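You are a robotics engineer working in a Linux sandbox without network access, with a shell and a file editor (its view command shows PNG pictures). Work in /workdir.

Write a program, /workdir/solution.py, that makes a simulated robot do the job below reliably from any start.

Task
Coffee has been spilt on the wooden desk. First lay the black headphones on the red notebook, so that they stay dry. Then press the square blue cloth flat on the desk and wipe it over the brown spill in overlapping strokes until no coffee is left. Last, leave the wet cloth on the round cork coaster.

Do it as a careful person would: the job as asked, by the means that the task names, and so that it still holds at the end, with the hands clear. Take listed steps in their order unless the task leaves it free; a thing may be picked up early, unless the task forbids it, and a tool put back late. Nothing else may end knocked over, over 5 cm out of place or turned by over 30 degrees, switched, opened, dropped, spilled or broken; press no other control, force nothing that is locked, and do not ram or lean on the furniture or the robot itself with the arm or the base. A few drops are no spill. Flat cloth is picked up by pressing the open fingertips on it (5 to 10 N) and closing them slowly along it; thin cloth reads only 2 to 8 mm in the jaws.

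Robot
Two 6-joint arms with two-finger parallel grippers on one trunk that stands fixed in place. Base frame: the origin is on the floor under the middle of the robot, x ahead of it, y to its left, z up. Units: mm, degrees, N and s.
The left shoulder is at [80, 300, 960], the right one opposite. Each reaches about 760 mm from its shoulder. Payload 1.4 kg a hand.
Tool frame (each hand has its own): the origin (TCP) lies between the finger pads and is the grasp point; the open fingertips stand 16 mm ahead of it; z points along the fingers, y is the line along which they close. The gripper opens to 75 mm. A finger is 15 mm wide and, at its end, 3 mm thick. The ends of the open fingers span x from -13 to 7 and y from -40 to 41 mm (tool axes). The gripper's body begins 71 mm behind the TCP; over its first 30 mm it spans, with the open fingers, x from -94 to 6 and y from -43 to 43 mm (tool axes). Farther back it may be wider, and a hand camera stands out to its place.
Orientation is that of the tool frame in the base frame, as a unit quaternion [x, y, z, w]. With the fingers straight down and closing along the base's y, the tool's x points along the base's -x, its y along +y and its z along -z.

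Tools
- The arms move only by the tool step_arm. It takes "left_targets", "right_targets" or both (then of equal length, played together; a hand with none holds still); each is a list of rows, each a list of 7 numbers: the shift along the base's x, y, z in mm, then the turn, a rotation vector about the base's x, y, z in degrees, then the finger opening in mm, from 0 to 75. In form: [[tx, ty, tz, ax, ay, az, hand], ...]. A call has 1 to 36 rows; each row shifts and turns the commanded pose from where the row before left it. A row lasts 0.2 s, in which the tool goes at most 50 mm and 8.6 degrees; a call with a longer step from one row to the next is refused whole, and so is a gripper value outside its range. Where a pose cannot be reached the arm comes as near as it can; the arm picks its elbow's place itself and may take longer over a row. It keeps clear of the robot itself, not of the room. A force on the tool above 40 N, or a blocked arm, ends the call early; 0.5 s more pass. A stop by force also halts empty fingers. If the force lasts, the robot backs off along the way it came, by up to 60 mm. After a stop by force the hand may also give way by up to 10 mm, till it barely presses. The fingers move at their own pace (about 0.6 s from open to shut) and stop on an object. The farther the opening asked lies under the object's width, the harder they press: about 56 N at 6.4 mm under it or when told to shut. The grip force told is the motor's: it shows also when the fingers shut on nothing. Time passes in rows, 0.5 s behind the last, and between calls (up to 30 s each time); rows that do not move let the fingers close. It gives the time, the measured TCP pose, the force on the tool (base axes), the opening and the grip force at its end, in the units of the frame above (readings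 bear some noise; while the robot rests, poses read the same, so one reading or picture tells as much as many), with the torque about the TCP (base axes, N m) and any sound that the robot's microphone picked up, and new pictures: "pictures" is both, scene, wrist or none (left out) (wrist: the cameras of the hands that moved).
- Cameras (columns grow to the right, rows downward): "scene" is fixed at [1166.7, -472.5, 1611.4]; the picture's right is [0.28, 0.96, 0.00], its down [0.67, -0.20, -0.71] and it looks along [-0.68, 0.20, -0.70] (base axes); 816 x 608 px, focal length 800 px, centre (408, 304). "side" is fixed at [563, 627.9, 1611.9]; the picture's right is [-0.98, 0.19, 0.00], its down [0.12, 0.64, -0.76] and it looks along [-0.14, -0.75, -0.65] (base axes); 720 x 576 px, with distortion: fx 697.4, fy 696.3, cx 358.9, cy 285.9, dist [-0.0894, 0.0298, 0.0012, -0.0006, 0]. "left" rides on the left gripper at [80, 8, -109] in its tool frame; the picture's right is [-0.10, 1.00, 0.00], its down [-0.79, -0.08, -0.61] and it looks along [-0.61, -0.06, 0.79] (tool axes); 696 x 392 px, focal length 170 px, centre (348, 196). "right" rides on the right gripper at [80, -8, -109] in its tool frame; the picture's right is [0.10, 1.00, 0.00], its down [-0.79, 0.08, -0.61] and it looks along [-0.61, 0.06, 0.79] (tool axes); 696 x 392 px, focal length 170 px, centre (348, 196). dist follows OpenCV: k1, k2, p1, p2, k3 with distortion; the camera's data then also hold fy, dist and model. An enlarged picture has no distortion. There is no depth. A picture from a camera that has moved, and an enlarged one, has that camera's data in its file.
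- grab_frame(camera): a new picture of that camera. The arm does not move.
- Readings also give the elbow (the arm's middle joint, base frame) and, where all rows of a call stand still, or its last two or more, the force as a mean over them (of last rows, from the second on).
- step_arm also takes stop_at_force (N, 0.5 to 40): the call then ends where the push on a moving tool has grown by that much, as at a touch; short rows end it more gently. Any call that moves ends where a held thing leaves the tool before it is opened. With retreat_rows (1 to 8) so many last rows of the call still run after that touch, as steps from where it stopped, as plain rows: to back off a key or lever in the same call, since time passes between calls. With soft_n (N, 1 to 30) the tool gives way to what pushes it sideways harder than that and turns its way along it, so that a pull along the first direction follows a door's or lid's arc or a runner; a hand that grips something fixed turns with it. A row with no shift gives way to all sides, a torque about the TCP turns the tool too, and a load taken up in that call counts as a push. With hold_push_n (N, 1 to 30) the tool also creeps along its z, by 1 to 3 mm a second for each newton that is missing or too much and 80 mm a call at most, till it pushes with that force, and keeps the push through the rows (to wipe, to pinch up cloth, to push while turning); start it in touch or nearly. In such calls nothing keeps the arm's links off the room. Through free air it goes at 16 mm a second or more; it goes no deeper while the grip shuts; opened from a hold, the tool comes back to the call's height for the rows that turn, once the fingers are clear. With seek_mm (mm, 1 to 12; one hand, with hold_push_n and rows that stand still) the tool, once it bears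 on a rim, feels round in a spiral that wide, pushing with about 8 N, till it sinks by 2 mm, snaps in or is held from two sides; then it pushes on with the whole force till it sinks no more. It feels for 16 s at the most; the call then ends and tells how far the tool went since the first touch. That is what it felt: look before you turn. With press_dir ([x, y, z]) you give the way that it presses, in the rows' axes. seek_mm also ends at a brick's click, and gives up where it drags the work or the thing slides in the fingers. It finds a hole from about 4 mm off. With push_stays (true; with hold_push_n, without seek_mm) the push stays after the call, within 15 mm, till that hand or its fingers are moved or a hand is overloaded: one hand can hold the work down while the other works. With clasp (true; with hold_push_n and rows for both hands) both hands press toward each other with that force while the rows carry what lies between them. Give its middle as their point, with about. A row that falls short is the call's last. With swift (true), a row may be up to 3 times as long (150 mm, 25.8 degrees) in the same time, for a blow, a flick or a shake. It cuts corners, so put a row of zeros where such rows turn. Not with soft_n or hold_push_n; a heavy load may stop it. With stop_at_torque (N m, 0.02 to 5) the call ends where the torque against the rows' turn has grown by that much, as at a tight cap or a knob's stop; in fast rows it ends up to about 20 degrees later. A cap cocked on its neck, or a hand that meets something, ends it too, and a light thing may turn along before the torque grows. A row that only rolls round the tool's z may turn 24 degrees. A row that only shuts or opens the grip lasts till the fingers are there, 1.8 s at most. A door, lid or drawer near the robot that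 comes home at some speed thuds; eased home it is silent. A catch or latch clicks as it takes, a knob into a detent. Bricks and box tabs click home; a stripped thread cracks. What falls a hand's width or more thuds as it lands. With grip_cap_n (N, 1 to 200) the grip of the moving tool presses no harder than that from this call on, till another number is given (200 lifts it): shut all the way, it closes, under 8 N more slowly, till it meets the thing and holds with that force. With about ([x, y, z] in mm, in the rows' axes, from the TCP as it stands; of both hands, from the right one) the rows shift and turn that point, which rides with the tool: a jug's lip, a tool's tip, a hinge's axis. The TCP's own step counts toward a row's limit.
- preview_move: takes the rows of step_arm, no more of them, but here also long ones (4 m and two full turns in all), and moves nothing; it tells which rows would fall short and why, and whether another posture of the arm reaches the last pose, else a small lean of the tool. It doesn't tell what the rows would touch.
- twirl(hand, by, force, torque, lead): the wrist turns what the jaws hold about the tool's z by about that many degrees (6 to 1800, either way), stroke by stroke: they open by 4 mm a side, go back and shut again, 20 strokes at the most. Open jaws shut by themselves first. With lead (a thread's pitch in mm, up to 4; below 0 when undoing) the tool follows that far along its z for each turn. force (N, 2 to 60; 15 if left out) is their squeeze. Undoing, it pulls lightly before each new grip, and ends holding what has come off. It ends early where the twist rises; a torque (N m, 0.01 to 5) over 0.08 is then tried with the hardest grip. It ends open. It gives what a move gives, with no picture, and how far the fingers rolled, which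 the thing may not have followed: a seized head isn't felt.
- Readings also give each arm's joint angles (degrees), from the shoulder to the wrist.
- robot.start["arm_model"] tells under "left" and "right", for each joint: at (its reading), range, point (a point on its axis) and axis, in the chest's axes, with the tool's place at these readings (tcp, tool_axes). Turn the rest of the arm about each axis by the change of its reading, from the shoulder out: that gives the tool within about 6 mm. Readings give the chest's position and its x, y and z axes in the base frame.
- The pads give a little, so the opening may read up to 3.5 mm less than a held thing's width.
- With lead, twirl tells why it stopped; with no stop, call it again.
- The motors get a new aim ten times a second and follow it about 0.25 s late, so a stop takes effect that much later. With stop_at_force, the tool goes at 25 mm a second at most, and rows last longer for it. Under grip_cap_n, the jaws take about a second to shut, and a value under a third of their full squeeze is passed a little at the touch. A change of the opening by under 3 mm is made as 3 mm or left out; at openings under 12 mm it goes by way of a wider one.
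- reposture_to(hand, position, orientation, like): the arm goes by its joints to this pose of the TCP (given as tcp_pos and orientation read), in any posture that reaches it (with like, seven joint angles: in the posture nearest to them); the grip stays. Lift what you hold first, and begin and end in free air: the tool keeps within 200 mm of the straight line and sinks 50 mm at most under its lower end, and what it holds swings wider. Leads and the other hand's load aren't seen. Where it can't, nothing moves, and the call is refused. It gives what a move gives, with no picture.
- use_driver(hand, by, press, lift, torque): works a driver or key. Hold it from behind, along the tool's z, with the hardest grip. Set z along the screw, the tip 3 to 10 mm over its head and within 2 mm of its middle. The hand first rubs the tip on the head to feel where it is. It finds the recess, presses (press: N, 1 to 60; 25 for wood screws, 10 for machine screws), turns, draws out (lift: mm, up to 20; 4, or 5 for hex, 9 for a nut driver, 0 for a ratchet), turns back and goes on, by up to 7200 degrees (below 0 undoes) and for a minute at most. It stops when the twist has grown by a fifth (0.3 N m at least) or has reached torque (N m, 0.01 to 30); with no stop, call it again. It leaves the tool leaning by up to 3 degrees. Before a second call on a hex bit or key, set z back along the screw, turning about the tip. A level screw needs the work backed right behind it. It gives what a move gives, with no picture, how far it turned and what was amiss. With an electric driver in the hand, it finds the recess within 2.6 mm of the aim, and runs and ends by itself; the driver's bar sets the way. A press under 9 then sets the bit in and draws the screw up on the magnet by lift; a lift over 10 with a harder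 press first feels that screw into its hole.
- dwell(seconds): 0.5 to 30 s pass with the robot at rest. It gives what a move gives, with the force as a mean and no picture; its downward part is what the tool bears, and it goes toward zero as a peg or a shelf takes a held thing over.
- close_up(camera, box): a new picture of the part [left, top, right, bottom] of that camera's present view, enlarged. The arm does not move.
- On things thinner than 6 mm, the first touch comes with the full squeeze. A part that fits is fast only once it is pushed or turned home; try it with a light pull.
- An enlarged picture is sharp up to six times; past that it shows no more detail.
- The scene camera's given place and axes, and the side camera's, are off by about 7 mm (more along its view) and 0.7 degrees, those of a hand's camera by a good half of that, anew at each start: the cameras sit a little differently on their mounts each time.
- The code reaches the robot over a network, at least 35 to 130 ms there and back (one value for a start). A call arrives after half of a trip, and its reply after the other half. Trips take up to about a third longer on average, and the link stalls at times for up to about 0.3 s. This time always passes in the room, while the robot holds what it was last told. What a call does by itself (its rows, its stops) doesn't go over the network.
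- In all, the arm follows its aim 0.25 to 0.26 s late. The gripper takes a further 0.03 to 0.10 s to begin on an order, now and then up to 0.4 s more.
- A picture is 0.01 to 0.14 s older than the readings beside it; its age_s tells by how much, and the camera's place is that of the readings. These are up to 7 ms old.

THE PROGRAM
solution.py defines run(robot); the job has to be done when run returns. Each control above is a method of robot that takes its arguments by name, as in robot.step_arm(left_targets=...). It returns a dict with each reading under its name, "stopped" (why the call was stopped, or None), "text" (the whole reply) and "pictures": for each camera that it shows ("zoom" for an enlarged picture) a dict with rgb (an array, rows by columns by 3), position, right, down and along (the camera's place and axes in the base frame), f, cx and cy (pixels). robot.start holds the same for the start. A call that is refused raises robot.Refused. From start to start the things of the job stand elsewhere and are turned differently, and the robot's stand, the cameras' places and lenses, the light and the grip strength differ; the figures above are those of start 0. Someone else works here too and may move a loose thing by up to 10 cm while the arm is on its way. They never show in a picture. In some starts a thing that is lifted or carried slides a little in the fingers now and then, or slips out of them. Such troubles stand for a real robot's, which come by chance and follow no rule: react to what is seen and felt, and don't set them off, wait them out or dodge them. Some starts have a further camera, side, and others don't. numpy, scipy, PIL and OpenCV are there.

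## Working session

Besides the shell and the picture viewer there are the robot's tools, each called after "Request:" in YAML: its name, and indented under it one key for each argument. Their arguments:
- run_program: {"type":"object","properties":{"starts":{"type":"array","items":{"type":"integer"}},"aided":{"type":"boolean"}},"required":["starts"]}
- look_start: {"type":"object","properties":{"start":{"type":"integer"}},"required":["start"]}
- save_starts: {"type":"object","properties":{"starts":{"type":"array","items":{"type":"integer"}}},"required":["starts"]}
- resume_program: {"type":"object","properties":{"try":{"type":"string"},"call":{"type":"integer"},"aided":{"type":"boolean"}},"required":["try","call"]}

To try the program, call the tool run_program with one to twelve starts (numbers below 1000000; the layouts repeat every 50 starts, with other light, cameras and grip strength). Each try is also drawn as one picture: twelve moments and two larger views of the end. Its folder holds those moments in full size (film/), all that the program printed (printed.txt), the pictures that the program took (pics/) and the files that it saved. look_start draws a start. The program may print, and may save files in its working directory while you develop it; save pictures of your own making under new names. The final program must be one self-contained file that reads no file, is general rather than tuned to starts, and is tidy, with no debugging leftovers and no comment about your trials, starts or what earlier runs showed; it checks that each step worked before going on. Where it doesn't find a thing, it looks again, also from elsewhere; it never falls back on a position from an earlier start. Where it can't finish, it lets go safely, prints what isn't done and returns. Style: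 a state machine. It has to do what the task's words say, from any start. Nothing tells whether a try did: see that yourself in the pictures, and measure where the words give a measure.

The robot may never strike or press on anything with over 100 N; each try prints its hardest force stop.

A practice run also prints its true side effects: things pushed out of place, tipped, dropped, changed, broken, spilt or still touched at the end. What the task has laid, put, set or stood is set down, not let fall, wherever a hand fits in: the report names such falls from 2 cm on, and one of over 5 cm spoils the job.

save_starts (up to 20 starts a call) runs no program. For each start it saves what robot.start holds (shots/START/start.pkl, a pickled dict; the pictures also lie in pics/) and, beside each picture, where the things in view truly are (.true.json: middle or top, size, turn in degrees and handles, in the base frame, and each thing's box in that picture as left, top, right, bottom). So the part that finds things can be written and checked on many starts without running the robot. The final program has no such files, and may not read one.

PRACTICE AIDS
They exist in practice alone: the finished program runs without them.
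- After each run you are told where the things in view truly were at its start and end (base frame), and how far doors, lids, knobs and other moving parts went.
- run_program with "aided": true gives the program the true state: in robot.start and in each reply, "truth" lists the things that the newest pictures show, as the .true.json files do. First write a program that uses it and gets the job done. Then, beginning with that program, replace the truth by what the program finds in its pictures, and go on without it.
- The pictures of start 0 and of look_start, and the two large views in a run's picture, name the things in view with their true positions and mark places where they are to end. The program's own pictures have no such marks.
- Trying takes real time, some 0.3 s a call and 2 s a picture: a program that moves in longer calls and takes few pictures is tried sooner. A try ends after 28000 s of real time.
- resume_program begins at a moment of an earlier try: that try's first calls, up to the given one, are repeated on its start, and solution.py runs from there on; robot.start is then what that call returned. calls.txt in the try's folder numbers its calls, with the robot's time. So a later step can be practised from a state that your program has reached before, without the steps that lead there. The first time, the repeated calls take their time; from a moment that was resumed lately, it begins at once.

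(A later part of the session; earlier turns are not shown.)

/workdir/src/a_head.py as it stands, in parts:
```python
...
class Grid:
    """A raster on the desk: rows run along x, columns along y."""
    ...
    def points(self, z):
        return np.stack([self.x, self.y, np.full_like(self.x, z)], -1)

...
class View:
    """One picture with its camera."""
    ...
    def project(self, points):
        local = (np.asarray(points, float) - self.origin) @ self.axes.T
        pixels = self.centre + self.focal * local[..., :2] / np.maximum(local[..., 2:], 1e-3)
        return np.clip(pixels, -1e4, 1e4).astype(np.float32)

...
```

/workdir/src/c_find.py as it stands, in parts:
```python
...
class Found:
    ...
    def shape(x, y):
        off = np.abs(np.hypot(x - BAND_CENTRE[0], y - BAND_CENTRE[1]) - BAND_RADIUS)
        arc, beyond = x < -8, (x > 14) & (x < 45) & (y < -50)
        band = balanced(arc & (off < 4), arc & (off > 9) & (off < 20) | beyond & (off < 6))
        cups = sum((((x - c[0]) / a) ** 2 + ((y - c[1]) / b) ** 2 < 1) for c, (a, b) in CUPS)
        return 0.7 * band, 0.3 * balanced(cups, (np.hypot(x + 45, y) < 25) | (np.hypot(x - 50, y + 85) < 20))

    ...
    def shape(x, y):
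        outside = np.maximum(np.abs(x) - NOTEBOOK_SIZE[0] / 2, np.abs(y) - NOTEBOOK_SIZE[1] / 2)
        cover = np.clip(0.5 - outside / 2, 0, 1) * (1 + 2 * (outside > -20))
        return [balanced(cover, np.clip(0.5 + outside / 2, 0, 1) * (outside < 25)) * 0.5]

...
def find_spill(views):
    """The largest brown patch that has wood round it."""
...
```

Request:
run_program:
  starts: [30,31,32,33,34,35,36,37,38,39]
  aided: false

```text
start 30: the program ran to its end; ended at 162 s after 92 calls; force stops 0; side effects: none; picture: runs/021_start30/film.png
truly, at the start (base frame, mm): headphones middle [621.0, -445.0, 862.0], turned -90.0 degrees; notebook middle [600.0, -168.0, 826.0], turned -172.0 degrees; cleaning cloth middle [323.0, 98.0, 821.0], its own corners [[213.0, 198.0, 821.0], [226.0, -9.0, 821.0], [425.0, 2.0, 821.0], [412.0, 208.0, 822.0]], 100% lying open; coaster middle [363.0, -386.0, 823.0], turned 29.0 degrees; usb stick middle [486.0, 215.0, 824.0], turned -78.0 degrees; usb stick middle [481.0, 170.0, 824.0], turned -90.0 degrees; memory card middle [485.0, 100.0, 825.0], turned -96.0 degrees; spare windscreen middle [605.0, 260.0, 868.0], turned -90.0 degrees; pen middle [555.0, 150.0, 825.0], turned -83.0 degrees; memory card middle [485.0, 60.0, 825.0], turned -89.0 degrees; card tray middle [485.0, 60.0, 825.0], turned -90.0 degrees; memory card middle [485.0, 20.0, 825.0], turned -82.0 degrees; rechargeable cell middle [625.0, 192.0, 831.0], turned -90.0 degrees; microphone middle [418.0, -786.0, 1200.0], turned to 0.0 degrees (shut 0.0, open 25.0); rechargeable cell middle [625.0, 162.0, 831.0], turned -90.0 degrees; cell tray middle [625.0, 145.0, 827.0], turned -90.0 degrees
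truly, at the end (base frame, mm): headphones middle [608.0, -148.0, 875.0], turned -113.0 degrees; notebook middle [600.0, -168.0, 826.0], turned -172.0 degrees; cleaning cloth middle [357.0, -382.0, 837.0], its own corners [[440.0, -408.0, 821.0], [329.0, -331.0, 821.0], [328.0, -410.0, 827.0], [367.0, -421.0, 827.0]], 26% lying open; coaster middle [363.0, -386.0, 823.0], turned 29.0 degrees; microphone middle [418.0, -786.0, 1200.0], turned to 0.0 degrees (shut 0.0, open 25.0); ctrl key middle [554.0, -655.0, 826.0], slid to -0.0 (shut 0.0, open 2.0); fn key middle [554.0, -676.0, 826.0], slid to -0.0 (shut 0.0, open 2.0)
truly, parts that move: microphone turns from 0 (shut) to 25 (open) degrees: 0 at the start, 0 to 0 on the way, 0 at the end; ctrl key slides from 0 (shut) to 2 (open) mm: -0 at the start, -0 to -0 on the way, -0 at the end; fn key slides from 0 (shut) to 2 (open) mm: -0 at the start, -0 to -0 on the way, -0 at the end; alt key slides from 0 (shut) to 2 (open) mm: -0 at the start, -0 to -0 on the way, -0 at the end; shift key slides from 0 (shut) to 2 (open) mm: -0 at the start, -0 to -0 on the way, -0 at the end; caps key slides from 0 (shut) to 2 (open) mm: -0 at the start, -0 to -0 on the way, -0 at the end; letter z key slides from 0 (shut) to 2 (open) mm: -0 at the start, -0 to -0 on the way, -0 at the end; tab key slides from 0 (shut) to 2 (open) mm: -0 at the start, -0 to -0 on the way, -0 at the end
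The job is done.

start 31: the program ran to its end; ended at 167 s after 90 calls; force stops 0; side effects: none; picture: runs/021_start31/film.png
truly, at the start (base frame, mm): headphones middle [671.0, -445.0, 862.0], turned -90.0 degrees; notebook middle [597.0, -211.0, 826.0], turned 153.0 degrees; cleaning cloth middle [373.0, 98.0, 821.0], its own corners [[263.0, 198.0, 821.0], [276.0, -9.0, 821.0], [475.0, 1.0, 821.0], [462.0, 208.0, 822.0]], 100% lying open; coaster middle [380.0, -414.0, 823.0], turned 61.0 degrees; usb stick middle [536.0, 215.0, 824.0], turned -78.0 degrees; usb stick middle [531.0, 170.0, 824.0], turned -90.0 degrees; memory card middle [535.0, 100.0, 825.0], turned -96.0 degrees; spare windscreen middle [655.0, 260.0, 868.0], turned -90.0 degrees; memory card middle [535.0, 60.0, 825.0], turned -89.0 degrees; pen middle [605.0, 150.0, 825.0], turned -83.0 degrees; card tray middle [535.0, 60.0, 825.0], turned -90.0 degrees; memory card middle [535.0, 20.0, 825.0], turned -82.0 degrees; rechargeable cell middle [675.0, 192.0, 831.0], turned -90.0 degrees; rechargeable cell middle [675.0, 162.0, 831.0], turned -90.0 degrees; cell tray middle [675.0, 145.0, 827.0], turned -90.0 degrees; rechargeable cell middle [675.0, 132.0, 831.0], turned -90.0 degrees
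truly, at the end (base frame, mm): headphones middle [605.0, -206.0, 875.0], turned -107.0 degrees; notebook middle [597.0, -211.0, 826.0], turned 153.0 degrees; cleaning cloth middle [385.0, -411.0, 836.0], its own corners [[464.0, -454.0, 823.0], [373.0, -366.0, 836.0], [376.0, -455.0, 827.0], [385.0, -438.0, 827.0]], 29% lying open; coaster middle [380.0, -414.0, 823.0], turned 61.0 degrees
truly, parts that move: microphone turns from 0 (shut) to 25 (open) degrees: 0 at the start, 0 to 0 on the way, 0 at the end; ctrl key slides from 0 (shut) to 2 (open) mm: -0 at the start, -0 to -0 on the way, -0 at the end; fn key slides from 0 (shut) to 2 (open) mm: -0 at the start, -0 to -0 on the way, -0 at the end; shift key slides from 0 (shut) to 2 (open) mm: -0 at the start, -0 to -0 on the way, -0 at the end; alt key slides from 0 (shut) to 2 (open) mm: -0 at the start, -0 to -0 on the way, -0 at the end; caps key slides from 0 (shut) to 2 (open) mm: -0 at the start, -0 to -0 on the way, -0 at the end; letter z key slides from 0 (shut) to 2 (open) mm: -0 at the start, -0 to -0 on the way, -0 at the end; tab key slides from 0 (shut) to 2 (open) mm: -0 at the start, -0 to -0 on the way, -0 at the end
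The job is done.

start 32: the program ran to its end; ended at 166 s after 88 calls; force stops 0; side effects: none; picture: runs/021_start32/film.png
truly, at the start (base frame, mm): headphones middle [721.0, -395.0, 862.0], turned -90.0 degrees; notebook middle [679.0, -163.0, 826.0], turned 80.0 degrees; cleaning cloth middle [423.0, 148.0, 821.0], its own corners [[313.0, 248.0, 821.0], [326.0, 41.0, 821.0], [525.0, 52.0, 821.0], [512.0, 258.0, 822.0]], 100% lying open; coaster middle [339.0, -360.0, 823.0], turned 31.0 degrees; usb stick middle [585.0, 265.0, 824.0], turned -78.0 degrees; usb stick middle [581.0, 220.0, 824.0], turned -90.0 degrees; memory card middle [585.0, 150.0, 825.0], turned -96.0 degrees; memory card middle [585.0, 110.0, 825.0], turned -89.0 degrees; card tray middle [585.0, 110.0, 825.0], turned -90.0 degrees; memory card middle [585.0, 70.0, 825.0], turned -82.0 degrees; pen middle [655.0, 200.0, 825.0], turned -83.0 degrees; spare windscreen middle [705.0, 310.0, 868.0], turned -90.0 degrees
truly, at the end (base frame, mm): headphones middle [683.0, -170.0, 875.0], turned -63.0 degrees; notebook middle [679.0, -163.0, 826.0], turned 80.0 degrees; cleaning cloth middle [331.0, -363.0, 836.0], its own corners [[380.0, -360.0, 828.0], [274.0, -415.0, 788.0], [309.0, -354.0, 827.0], [395.0, -351.0, 821.0]], 25% lying open; coaster middle [339.0, -360.0, 823.0], turned 31.0 degrees
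truly, parts that move: microphone turns from 0 (shut) to 25 (open) degrees: 0 at the start, 0 to 0 on the way, 0 at the end; ctrl key slides from 0 (shut) to 2 (open) mm: -0 at the start, -0 to -0 on the way, -0 at the end; fn key slides from 0 (shut) to 2 (open) mm: -0 at the start, -0 to -0 on the way, -0 at the end; shift key slides from 0 (shut) to 2 (open) mm: -0 at the start, -0 to -0 on the way, -0 at the end; alt key slides from 0 (shut) to 2 (open) mm: -0 at the start, -0 to -0 on the way, -0 at the end; caps key slides from 0 (shut) to 2 (open) mm: -0 at the start, -0 to -0 on the way, -0 at the end; letter z key slides from 0 (shut) to 2 (open) mm: -0 at the start, -0 to -0 on the way, -0 at the end; letter x key slides from 0 (shut) to 2 (open) mm: -0 at the start, -0 to -0 on the way, -0 at the end
The job is done.

start 33: the program ran to its end; ended at 163 s after 91 calls; force stops 0; side effects: none; picture: runs/021_start33/film.png
truly, at the start (base frame, mm): headphones middle [671.0, -445.0, 862.0], turned -90.0 degrees; notebook middle [590.0, -215.0, 826.0], turned 171.0 degrees; cleaning cloth middle [373.0, 98.0, 821.0], its own corners [[263.0, 198.0, 821.0], [276.0, -9.0, 821.0], [475.0, 2.0, 821.0], [462.0, 208.0, 822.0]], 100% lying open; coaster middle [459.0, -452.0, 823.0], turned 66.0 degrees; usb stick middle [535.0, 215.0, 824.0], turned -78.0 degrees; usb stick middle [531.0, 170.0, 824.0], turned -90.0 degrees; memory card middle [535.0, 100.0, 825.0], turned -96.0 degrees; spare windscreen middle [655.0, 260.0, 868.0], turned -90.0 degrees; memory card middle [535.0, 60.0, 825.0], turned -89.0 degrees; pen middle [605.0, 150.0, 825.0], turned -83.0 degrees; card tray middle [535.0, 60.0, 825.0], turned -90.0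 degrees; memory card middle [535.0, 20.0, 825.0], turned -82.0 degrees; rechargeable cell middle [675.0, 192.0, 831.0], turned -90.0 degrees; rechargeable cell middle [675.0, 162.0, 831.0], turned -90.0 degrees; cell tray middle [675.0, 145.0, 827.0], turned -90.0 degrees; rechargeable cell middle [675.0, 132.0, 831.0], turned -90.0 degrees
truly, at the end (base frame, mm): headphones middle [591.0, -208.0, 875.0], turned -113.0 degrees; notebook middle [590.0, -215.0, 826.0], turned 171.0 degrees; cleaning cloth middle [463.0, -450.0, 838.0], its own corners [[509.0, -433.0, 827.0], [391.0, -429.0, 821.0], [470.0, -485.0, 828.0], [470.0, -491.0, 827.0]], 31% lying open; coaster middle [459.0, -452.0, 823.0], turned 66.0 degrees
truly, parts that move: microphone turns from 0 (shut) to 25 (open) degrees: 0 at the start, 0 to 0 on the way, 0 at the end; ctrl key slides from 0 (shut) to 2 (open) mm: -0 at the start, -0 to -0 on the way, -0 at the end; fn key slides from 0 (shut) to 2 (open) mm: -0 at the start, -0 to -0 on the way, -0 at the end; shift key slides from 0 (shut) to 2 (open) mm: -0 at the start, -0 to -0 on the way, -0 at the end; alt key slides from 0 (shut) to 2 (open) mm: -0 at the start, -0 to -0 on the way, -0 at the end; caps key slides from 0 (shut) to 2 (open) mm: -0 at the start, -0 to -0 on the way, -0 at the end; letter z key slides from 0 (shut) to 2 (open) mm: -0 at the start, -0 to -0 on the way, -0 at the end; tab key slides from 0 (shut) to 2 (open) mm: -0 at the start, -0 to -0 on the way, -0 at the end
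The job is done.

start 34: the program ran to its end; ended at 173 s after 93 calls; force stops 0; side effects: none; picture: runs/021_start34/film.png
truly, at the start (base frame, mm): headphones middle [721.0, -445.0, 862.0], turned -90.0 degrees; notebook middle [641.0, -139.0, 826.0], turned 92.0 degrees; cleaning cloth middle [423.0, 98.0, 821.0], its own corners [[313.0, 198.0, 821.0], [326.0, -9.0, 821.0], [525.0, 1.0, 821.0], [512.0, 208.0, 822.0]], 100% lying open; coaster middle [386.0, -402.0, 823.0], turned -97.0 degrees; usb stick middle [586.0, 215.0, 824.0], turned -78.0 degrees; usb stick middle [581.0, 170.0, 824.0], turned -90.0 degrees; memory card middle [585.0, 100.0, 825.0], turned -96.0 degrees; memory card middle [585.0, 60.0, 825.0], turned -89.0 degrees; card tray middle [585.0, 60.0, 825.0], turned -90.0 degrees; pen middle [655.0, 150.0, 825.0], turned -83.0 degrees; spare windscreen middle [705.0, 260.0, 868.0], turned -90.0 degrees; memory card middle [585.0, 20.0, 825.0], turned -82.0 degrees
truly, at the end (base frame, mm): headphones middle [635.0, -132.0, 875.0], turned -117.0 degrees; notebook middle [641.0, -139.0, 826.0], turned 92.0 degrees; cleaning cloth middle [389.0, -397.0, 837.0], its own corners [[421.0, -402.0, 832.0], [339.0, -331.0, 821.0], [350.0, -423.0, 827.0], [460.0, -444.0, 823.0]], 29% lying open; coaster middle [386.0, -402.0, 823.0], turned -96.0 degrees
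truly, parts that move: microphone turns from 0 (shut) to 25 (open) degrees: 0 at the start, 0 to 0 on the way, 0 at the end; ctrl key slides from 0 (shut) to 2 (open) mm: -0 at the start, -0 to -0 on the way, -0 at the end; fn key slides from 0 (shut) to 2 (open) mm: -0 at the start, -0 to -0 on the way, -0 at the end; shift key slides from 0 (shut) to 2 (open) mm: -0 at the start, -0 to -0 on the way, -0 at the end; alt key slides from 0 (shut) to 2 (open) mm: -0 at the start, -0 to -0 on the way, -0 at the end; caps key slides from 0 (shut) to 2 (open) mm: -0 at the start, -0 to -0 on the way, -0 at the end; tab key slides from 0 (shut) to 2 (open) mm: -0 at the start, -0 to -0 on the way, -0 at the end; tick key slides from 0 (shut) to 2 (open) mm: -0 at the start, -0 to -0 on the way, -0 at the end
The job is done.

start 35: the program ran to its end; ended at 191 s after 104 calls; force stops 0; side effects: none; picture: runs/021_start35/film.png
truly, at the start (base frame, mm): headphones middle [771.0, -345.0, 862.0], turned -90.0 degrees; notebook middle [723.0, -127.0, 826.0], turned 95.0 degrees; cleaning cloth middle [473.0, 198.0, 821.0], its own corners [[363.0, 298.0, 821.0], [376.0, 91.0, 821.0], [575.0, 101.0, 821.0], [562.0, 308.0, 822.0]], 100% lying open; coaster middle [376.0, -297.0, 823.0], turned -112.0 degrees; memory card middle [635.0, 120.0, 825.0], turned -82.0 degrees; memory card middle [635.0, 160.0, 825.0], turned -89.0 degrees; card tray middle [635.0, 160.0, 825.0], turned -90.0 degrees; memory card middle [635.0, 200.0, 825.0], turned -96.0 degrees
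truly, at the end (base frame, mm): headphones middle [738.0, -119.0, 875.0], turned -100.0 degrees; notebook middle [723.0, -127.0, 826.0], turned 95.0 degrees; cleaning cloth middle [372.0, -305.0, 839.0], its own corners [[394.0, -275.0, 830.0], [335.0, -248.0, 821.0], [349.0, -335.0, 827.0], [400.0, -333.0, 832.0]], 27% lying open; coaster middle [376.0, -297.0, 823.0], turned -112.0 degrees
truly, parts that move: microphone turns from 0 (shut) to 25 (open) degrees: 0 at the start, 0 to 0 on the way, 0 at the end; ctrl key slides from 0 (shut) to 2 (open) mm: -0 at the start, -0 to -0 on the way, -0 at the end; fn key slides from 0 (shut) to 2 (open) mm: -0 at the start, -0 to -0 on the way, -0 at the end; alt key slides from 0 (shut) to 2 (open) mm: -0 at the start, -0 to -0 on the way, -0 at the end; microphone yoke turns from 0 (shut) to 35 (open) degrees: 0 at the start, 0 to 0 on the way, 0 at the end; shift key slides from 0 (shut) to 2 (open) mm: -0 at the start, -0 to -0 on the way, -0 at the end; letter z key slides from 0 (shut) to 2 (open) mm: -0 at the start, -0 to -0 on the way, -0 at the end; caps key slides from 0 (shut) to 2 (open) mm: -0 at the start, -0 to -0 on the way, -0 at the end
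The job is done.

start 36: the program ran to its end; ended at 168 s after 93 calls; force stops 0; side effects: none; picture: runs/021_start36/film.png
truly, at the start (base frame, mm): headphones middle [721.0, -445.0, 862.0], turned -90.0 degrees; notebook middle [723.0, -216.0, 826.0], turned 180.0 degrees; cleaning cloth middle [423.0, 98.0, 821.0], its own corners [[313.0, 198.0, 821.0], [326.0, -9.0, 821.0], [525.0, 2.0, 821.0], [512.0, 208.0, 822.0]], 100% lying open; coaster middle [356.0, -417.0, 823.0], turned -31.0 degrees; usb stick middle [585.0, 215.0, 824.0], turned -78.0 degrees; usb stick middle [581.0, 170.0, 824.0], turned -90.0 degrees; memory card middle [585.0, 100.0, 825.0], turned -96.0 degrees; memory card middle [585.0, 60.0, 825.0], turned -89.0 degrees; card tray middle [585.0, 60.0, 825.0], turned -90.0 degrees; pen middle [655.0, 150.0, 825.0], turned -83.0 degrees; spare windscreen middle [705.0, 260.0, 868.0], turned -90.0 degrees; memory card middle [585.0, 20.0, 825.0], turned -82.0 degrees
truly, at the end (base frame, mm): headphones middle [725.0, -218.0, 875.0], turned -92.0 degrees; notebook middle [723.0, -216.0, 826.0], turned 180.0 degrees; cleaning cloth middle [346.0, -414.0, 839.0], its own corners [[433.0, -435.0, 821.0], [326.0, -343.0, 821.0], [319.0, -412.0, 827.0], [376.0, -441.0, 827.0]], 27% lying open; coaster middle [356.0, -417.0, 823.0], turned -31.0 degrees
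truly, parts that move: microphone turns from 0 (shut) to 25 (open) degrees: 0 at the start, 0 to 0 on the way, 0 at the end; ctrl key slides from 0 (shut) to 2 (open) mm: -0 at the start, -0 to -0 on the way, -0 at the end; fn key slides from 0 (shut) to 2 (open) mm: -0 at the start, -0 to -0 on the way, -0 at the end; shift key slides from 0 (shut) to 2 (open) mm: -0 at the start, -0 to -0 on the way, -0 at the end; alt key slides from 0 (shut) to 2 (open) mm: -0 at the start, -0 to -0 on the way, -0 at the end; caps key slides from 0 (shut) to 2 (open) mm: -0 at the start, -0 to -0 on the way, -0 at the end; letter z key slides from 0 (shut) to 2 (open) mm: -0 at the start, -0 to -0 on the way, -0 at the end; tab key slides from 0 (shut) to 2 (open) mm: -0 at the start, -0 to -0 on the way, -0 at the end
The job is done.

start 37: the program ran to its end; ended at 165 s after 91 calls; force stops 0; side effects: none; picture: runs/021_start37/film.png
truly, at the start (base frame, mm): headphones middle [621.0, -445.0, 862.0], turned -90.0 degrees; notebook middle [604.0, -210.0, 826.0], turned -36.0 degrees; cleaning cloth middle [323.0, 98.0, 821.0], its own corners [[213.0, 198.0, 821.0], [226.0, -9.0, 821.0], [425.0, 2.0, 821.0], [412.0, 208.0, 822.0]], 100% lying open; coaster middle [332.0, -518.0, 823.0], turned -140.0 degrees; usb stick middle [485.0, 215.0, 824.0], turned -78.0 degrees; usb stick middle [481.0, 170.0, 824.0], turned -90.0 degrees; memory card middle [485.0, 100.0, 825.0], turned -96.0 degrees; spare windscreen middle [605.0, 260.0, 868.0], turned -90.0 degrees; pen middle [555.0, 150.0, 825.0], turned -83.0 degrees; memory card middle [485.0, 60.0, 825.0], turned -89.0 degrees; card tray middle [485.0, 60.0, 825.0], turned -90.0 degrees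; memory card middle [485.0, 20.0, 825.0], turned -82.0 degrees; rechargeable cell middle [625.0, 192.0, 831.0], turned -90.0 degrees; rechargeable cell middle [625.0, 162.0, 831.0], turned -90.0 degrees; cell tray middle [625.0, 145.0, 827.0], turned -90.0 degrees; rechargeable cell middle [625.0, 132.0, 831.0], turned -90.0 degrees
truly, at the end (base frame, mm): headphones middle [606.0, -210.0, 875.0], turned -95.0 degrees; notebook middle [604.0, -210.0, 826.0], turned -36.0 degrees; cleaning cloth middle [337.0, -526.0, 833.0], its own corners [[391.0, -543.0, 824.0], [341.0, -524.0, 827.0], [298.0, -518.0, 836.0], [313.0, -603.0, 821.0]], 36% lying open; coaster middle [332.0, -518.0, 823.0], turned -140.0 degrees; ctrl key middle [554.0, -655.0, 826.0], slid to -0.0 (shut 0.0, open 2.0); microphone middle [418.0, -786.0, 1200.0], turned to 0.0 degrees (shut 0.0, open 25.0); fn key middle [554.0, -676.0, 826.0], slid to -0.0 (shut 0.0, open 2.0); foam windscreen middle [382.0, -785.0, 1249.0], turned -162.0 degrees; alt key middle [554.0, -698.0, 826.0], slid to -0.0 (shut 0.0, open 2.0); shift key middle [573.0, -664.0, 827.0], slid to -0.0 (shut 0.0, open 2.0); usb stick middle [485.0, 215.0, 824.0], turned -78.0 degrees; letter z key middle [573.0, -695.0, 827.0], slid to -0.0 (shut 0.0, open 2.0); caps key middle [591.0, -660.0, 828.0], slid to -0.0 (shut 0.0, open 2.0); letter x key middle [572.0, -714.0, 827.0], slid to -0.0 (shut 0.0, open 2.0)
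truly, parts that move: ctrl key slides from 0 (shut) to 2 (open) mm: -0 at the start, -0 to -0 on the way, -0 at the end; fn key slides from 0 (shut) to 2 (open) mm: -0 at the start, -0 to -0 on the way, -0 at the end; shift key slides from 0 (shut) to 2 (open) mm: -0 at the start, -0 to -0 on the way, -0 at the end; microphone turns from 0 (shut) to 25 (open) degrees: 0 at the start, 0 to 0 on the way, 0 at the end; caps key slides from 0 (shut) to 2 (open) mm: -0 at the start, -0 to -0 on the way, -0 at the end; alt key slides from 0 (shut) to 2 (open) mm: -0 at the start, -0 to -0 on the way, -0 at the end; letter z key slides from 0 (shut) to 2 (open) mm: -0 at the start, -0 to -0 on the way, -0 at the end; tab key slides from 0 (shut) to 2 (open) mm: -0 at the start, -0 to -0 on the way, -0 at the end
The job is done.

start 38: the program ran to its end; ended at 178 s after 103 calls; force stops 0; side effects: none; picture: runs/021_start38/film.png
truly, at the start (base frame, mm): headphones middle [671.0, -495.0, 862.0], turned -90.0 degrees; notebook middle [643.0, -209.0, 826.0], turned -153.0 degrees; cleaning cloth middle [373.0, 48.0, 821.0], its own corners [[263.0, 148.0, 821.0], [276.0, -59.0, 821.0], [475.0, -49.0, 821.0], [462.0, 158.0, 822.0]], 100% lying open; coaster middle [313.0, -548.0, 823.0], turned 5.0 degrees; usb stick middle [536.0, 165.0, 824.0], turned -78.0 degrees; usb stick middle [531.0, 120.0, 824.0], turned -90.0 degrees; spare windscreen middle [655.0, 210.0, 868.0], turned -90.0 degrees; memory card middle [535.0, 50.0, 825.0], turned -96.0 degrees; pen middle [605.0, 100.0, 825.0], turned -83.0 degrees; memory card middle [535.0, 10.0, 825.0], turned -89.0 degrees; card tray middle [535.0, 10.0, 825.0], turned -90.0 degrees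; memory card middle [535.0, -30.0, 825.0], turned -82.0 degrees; rechargeable cell middle [675.0, 142.0, 831.0], turned -90.0 degrees
truly, at the end (base frame, mm): headphones middle [639.0, -203.0, 875.0], turned -105.0 degrees; notebook middle [643.0, -209.0, 826.0], turned -153.0 degrees; cleaning cloth middle [326.0, -553.0, 840.0], its own corners [[347.0, -575.0, 830.0], [345.0, -481.0, 821.0], [272.0, -541.0, 830.0], [395.0, -612.0, 822.0]], 28% lying open; coaster middle [313.0, -548.0, 823.0], turned 5.0 degrees
truly, parts that move: ctrl key slides from 0 (shut) to 2 (open) mm: -0 at the start, -0 to -0 on the way, -0 at the end; microphone turns from 0 (shut) to 25 (open) degrees: 0 at the start, 0 to 0 on the way, 0 at the end; fn key slides from 0 (shut) to 2 (open) mm: -0 at the start, -0 to -0 on the way, -0 at the end; shift key slides from 0 (shut) to 2 (open) mm: -0 at the start, -0 to -0 on the way, -0 at the end; caps key slides from 0 (shut) to 2 (open) mm: -0 at the start, -0 to -0 on the way, -0 at the end; alt key slides from 0 (shut) to 2 (open) mm: -0 at the start, -0 to -0 on the way, -0 at the end; letter z key slides from 0 (shut) to 2 (open) mm: -0 at the start, -0 to -0 on the way, -0 at the end; tab key slides from 0 (shut) to 2 (open) mm: -0 at the start, -0 to -0 on the way, -0 at the end
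The job is done.

start 39: the program ran to its end; ended at 170 s after 91 calls; force stops 0; side effects: none; picture: runs/021_start39/film.png
truly, at the start (base frame, mm): headphones middle [671.0, -495.0, 862.0], turned -90.0 degrees; notebook middle [620.0, -184.0, 826.0], turned 170.0 degrees; cleaning cloth middle [373.0, 48.0, 821.0], its own corners [[263.0, 148.0, 821.0], [276.0, -59.0, 821.0], [475.0, -49.0, 821.0], [462.0, 158.0, 822.0]], 100% lying open; coaster middle [439.0, -605.0, 823.0], turned -15.0 degrees; usb stick middle [536.0, 165.0, 824.0], turned -78.0 degrees; usb stick middle [531.0, 120.0, 824.0], turned -90.0 degrees; spare windscreen middle [655.0, 210.0, 868.0], turned -90.0 degrees; memory card middle [535.0, 50.0, 825.0], turned -96.0 degrees; pen middle [605.0, 100.0, 825.0], turned -83.0 degrees; memory card middle [535.0, 10.0, 825.0], turned -89.0 degrees; card tray middle [535.0, 10.0, 825.0], turned -90.0 degrees; rechargeable cell middle [675.0, 142.0, 831.0], turned -90.0 degrees; memory card middle [535.0, -30.0, 825.0], turned -82.0 degrees
truly, at the end (base frame, mm): headphones middle [617.0, -178.0, 875.0], turned -101.0 degrees; notebook middle [622.0, -185.0, 826.0], turned 171.0 degrees; cleaning cloth middle [442.0, -596.0, 840.0], its own corners [[513.0, -631.0, 821.0], [386.0, -541.0, 821.0], [416.0, -605.0, 827.0], [531.0, -646.0, 821.0]], 28% lying open; coaster middle [438.0, -605.0, 823.0], turned -15.0 degrees
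truly, parts that move: ctrl key slides from 0 (shut) to 2 (open) mm: -0 at the start, -0 to -0 on the way, -0 at the end; fn key slides from 0 (shut) to 2 (open) mm: -0 at the start, -0 to -0 on the way, -0 at the end; shift key slides from 0 (shut) to 2 (open) mm: -0 at the start, -0 to -0 on the way, -0 at the end; caps key slides from 0 (shut) to 2 (open) mm: -0 at the start, -0 to -0 on the way, -0 at the end; alt key slides from 0 (shut) to 2 (open) mm: -0 at the start, -0 to -0 on the way, -0 at the end; tab key slides from 0 (shut) to 2 (open) mm: -0 at the start, -0 to -0 on the way, -0 at the end; letter z key slides from 0 (shut) to 2 (open) mm: -0 at the start, -0 to -0 on the way, -0 at the end; tick key slides from 0 (shut) to 2 (open) mm: -0 at the start, -0 to -0 on the way, -0 at the end
The job is done.
```

```bash
cd /workdir; ls runs/021_start30 runs/021_start30/film; ls runs/021_start30/pics | grep png | tr '\n' ' '; echo; tail -8 runs/021_start30/calls.txt | cut -c1-200; cat dev/clean.py; cat dev/m.py; cat runs/021_start3*/printed.txt
```

```text
runs/021_start30:
calls.txt
film
film.png
pics
printed.txt
solution.py

runs/021_start30/film:
00_0s.png
01_16s.png
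02_27s.png
03_40s.png
04_49s.png
05_72s.png
06_86s.png
07_106s.png
08_119s.png
09_136s.png
10_149s.png
11_162s.png
000_left.png 000_right.png 000_scene.png 000_side.png 004_scene.png 006_right.png 010_right.png 012_right.png 022_right.png 023_scene.png 034_right.png 035_scene.png 040_right.png 041_scene.png 043_right.png 053_right.png 076_right.png 077_scene.png 079_right.png 080_scene.png 082_right.png 092_right.png 093_scene.png 095_right.png 096_scene.png 106_right.png 107_scene.png 109_right.png 110_scene.png 
85 153.4 s step_arm
86 155.2 s step_arm
87 155.2 s grab_frame
88 155.4 s grab_frame
89 157.6 s step_arm
90 157.7 s grab_frame
91 157.9 s grab_frame
92 162.1 s step_arm
from off import *
import re
ims=[]
for run in [os.path.basename(p) for r in sys.argv[1:] for p in sorted(glob.glob(f'/workdir/runs/{r}_*'))]:
    L=looks(run); sp=np.array(eval(re.search(r'find_spill: (\[.*?\])',open(f'/workdir/runs/{run}/log.txt').read())[1]))
    g=Grid((sp[0]-75,sp[1]-95),(sp[0]+75,sp[1]+95),.5)
    es=[e for e in L if e['state']=='check_all' and e['cam']=='right']
    if not es: continue
    im=show(rgb(vw(es[-1]),g))[:300,:380].copy().astype('f'); im=np.clip((im/np.median(im,(0,1))-1)*260+150,0,255).astype('u1')
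    cv2.putText(im,run,(3,14),0,.5,(0,0,255),1); ims.append(im)
ims+=[ims[0]*0]*(-len(ims)%5)
cv2.imwrite('/workdir/out/a.png',np.vstack([np.hstack(ims[i:i+5]) for i in range(0,len(ims),5)]))
import sys,cv2,numpy as np,glob
# montage: m.py ncols width gamma files...
n=int(sys.argv[1]); w=int(sys.argv[2]); g=float(sys.argv[3]); ims=[]
for f in sys.argv[4:]:
    im=cv2.imread(f); im=(255*(im/255.)**g).astype(np.uint8)
    im=cv2.resize(im,(w,int(im.shape[0]*w/im.shape[1])),interpolation=cv2.INTER_AREA)
    cv2.putText(im,(f.split('/')[1][4:].replace('start','s') if f.startswith('runs') else '')+' '+f.split('/')[-1][:-4],(4,16),0,.5,(0,255,255),1)
    ims.append(im)
while len(ims)%n: ims.append(ims[-1]*0)
rows=[]
for i in range(0,len(ims),n):
    h=max(x.shape[0] for x in ims[i:i+n])
    rows.append(np.hstack([np.pad(x,((0,h-x.shape[0]),(0,0),(0,0))) for x in ims[i:i+n]]))
cv2.imwrite('/workdir/out/a.png',np.vstack(rows))
The job is done.
The job is done.
The job is done.
The job is done.
The job is done.
The job is done.
The job is done.
The job is done.
The job is done.
The job is done.
```

View /workdir/runs/021_start35/film.png

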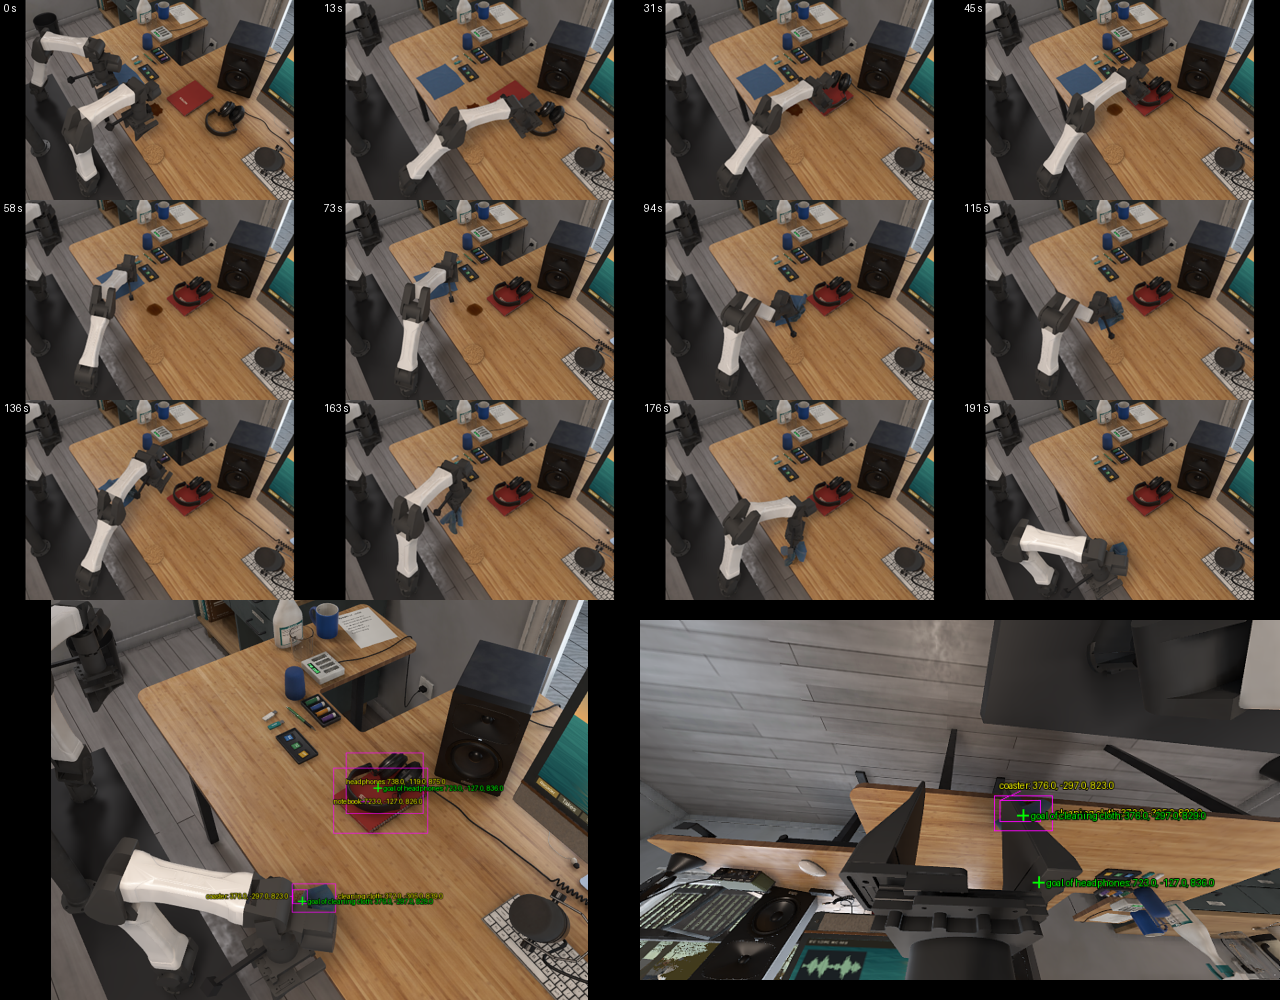

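```bash
cd /workdir; cat runs/021_start30/pics/109_right.json | head -c 700; echo; cat > dev/fin.py <<'E'
import sys,glob,json,os,cv2,numpy as np
sys.path.insert(0,'/workdir'); import solution as S
def load(p):
    d=json.load(open(p[:-4]+'.json')); d['rgb']=cv2.imread(p)[...,::-1]; return S.View(d)
def lay(v,g):
    im=cv2.remap(v.rgb,v.project(g.points(820.))-.5,None,cv2.INTER_CUBIC)[::-1,::-1,::-1].astype('f')
    return np.clip((im/np.median(im,(0,1))-1)*260+150,0,255).astype('u1')
cols=[]
for run in sorted(glob.glob(f'/workdir/runs/{sys.argv[1]}_*')):
    R=sorted(glob.glob(run+'/pics/*_right.png')); Sc=sorted(glob.glob(run+'/pics/*_scene.png'))
    sp=S.find_spill([load(Sc[1])]) or S.find_spill([load(R[1])]); c=sp.centre
    g=S.Grid((c[0]-95,c[1]-110),(c[0]+95,c[1]+110),.6)
    a=[lay(load(p),g) for p in (R[1],R[-1])]
    a=np.vstack(a).copy(); cv2.putText(a,os.path.basename(run),(3,16),0,.55,(0,0,255),2); cols.append(a)
cols+=[cols[0]*0]*(-len(cols)%5)
cv2.imwrite('/workdir/out/a.png',np.vstack([np.hstack([c[:632,:366] for c in cols[i:i+5]]) for i in range(0,len(cols),5)]))
E
python dev/fin.py 021
```

```text
{"position": [307.2, -228.8, 1077.6], "right": [-0.4567, 0.8869, 0.069], "down": [0.6798, 0.2979, 0.6702], "along": [0.5738, 0.3529, -0.739], "f": 170.4, "cx": 348.0, "cy": 196.0, "age_s": 0.102}
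```

View /workdir/out/a.png

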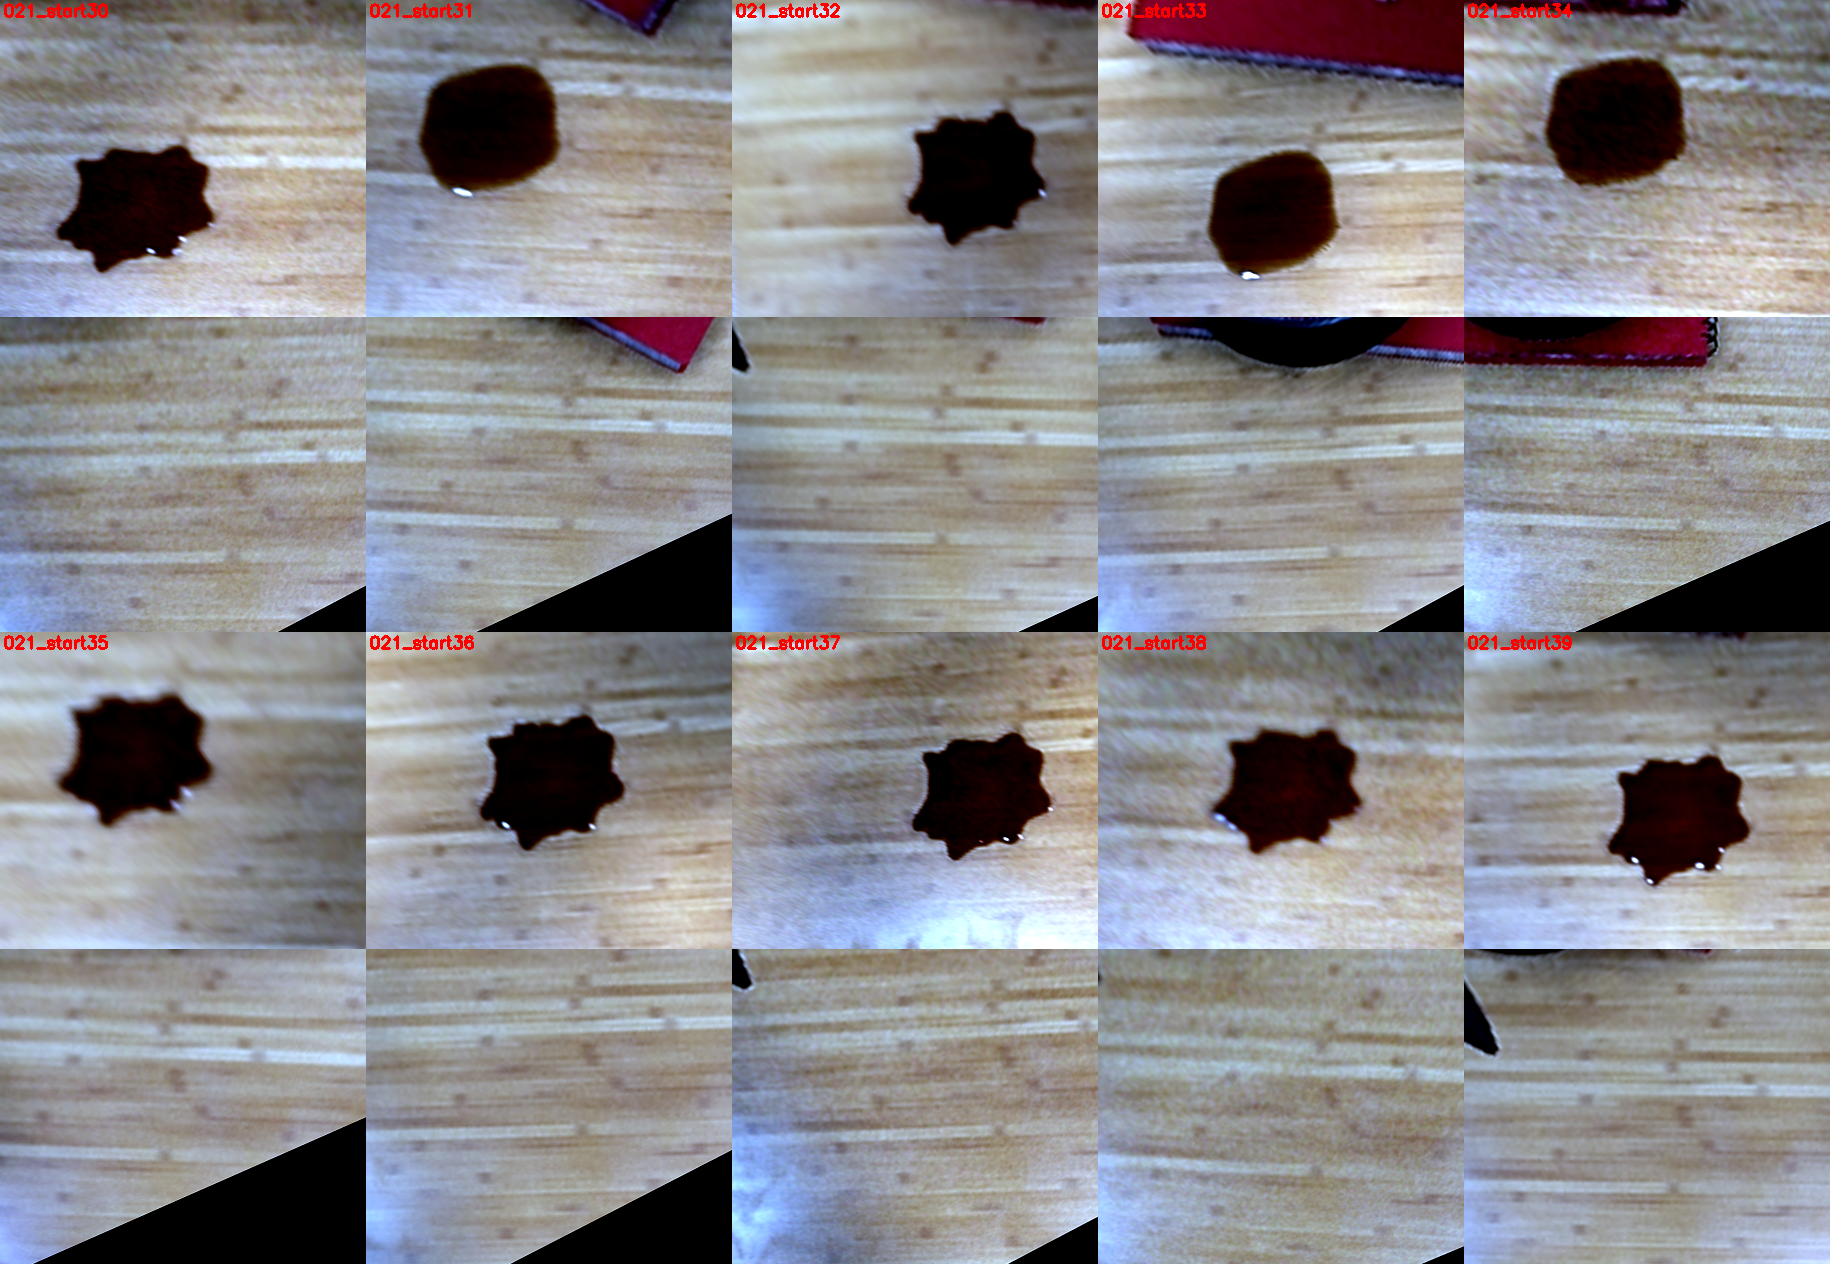

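```bash
cd /workdir; cat > dev/end.py <<'E'
import sys,glob,json,os,cv2,numpy as np
sys.path.insert(0,'/workdir'); import solution as S
ims=[]
for run in sorted(glob.glob(f'/workdir/runs/{sys.argv[1]}_*')):
    Sc=sorted(glob.glob(run+'/pics/*_scene.png'))
    im=cv2.imread(sorted(glob.glob(run+'/film/*.png'))[-1]); h,w=im.shape[:2]
    im=cv2.resize(im[int(.2*h):int(.95*h),int(.2*w):int(.8*w)],(380,356),interpolation=cv2.INTER_AREA)
    im=(255*(im/255.)**.75).astype('u1'); cv2.putText(im,os.path.basename(run),(3,16),0,.55,(0,255,255),2); ims.append(im)
ims+=[ims[0]*0]*(-len(ims)%5)
cv2.imwrite('/workdir/out/b.png',np.vstack([np.hstack(ims[i:i+5]) for i in range(0,len(ims),5)]))
E
python dev/end.py 021
```

```text
(no output)
```

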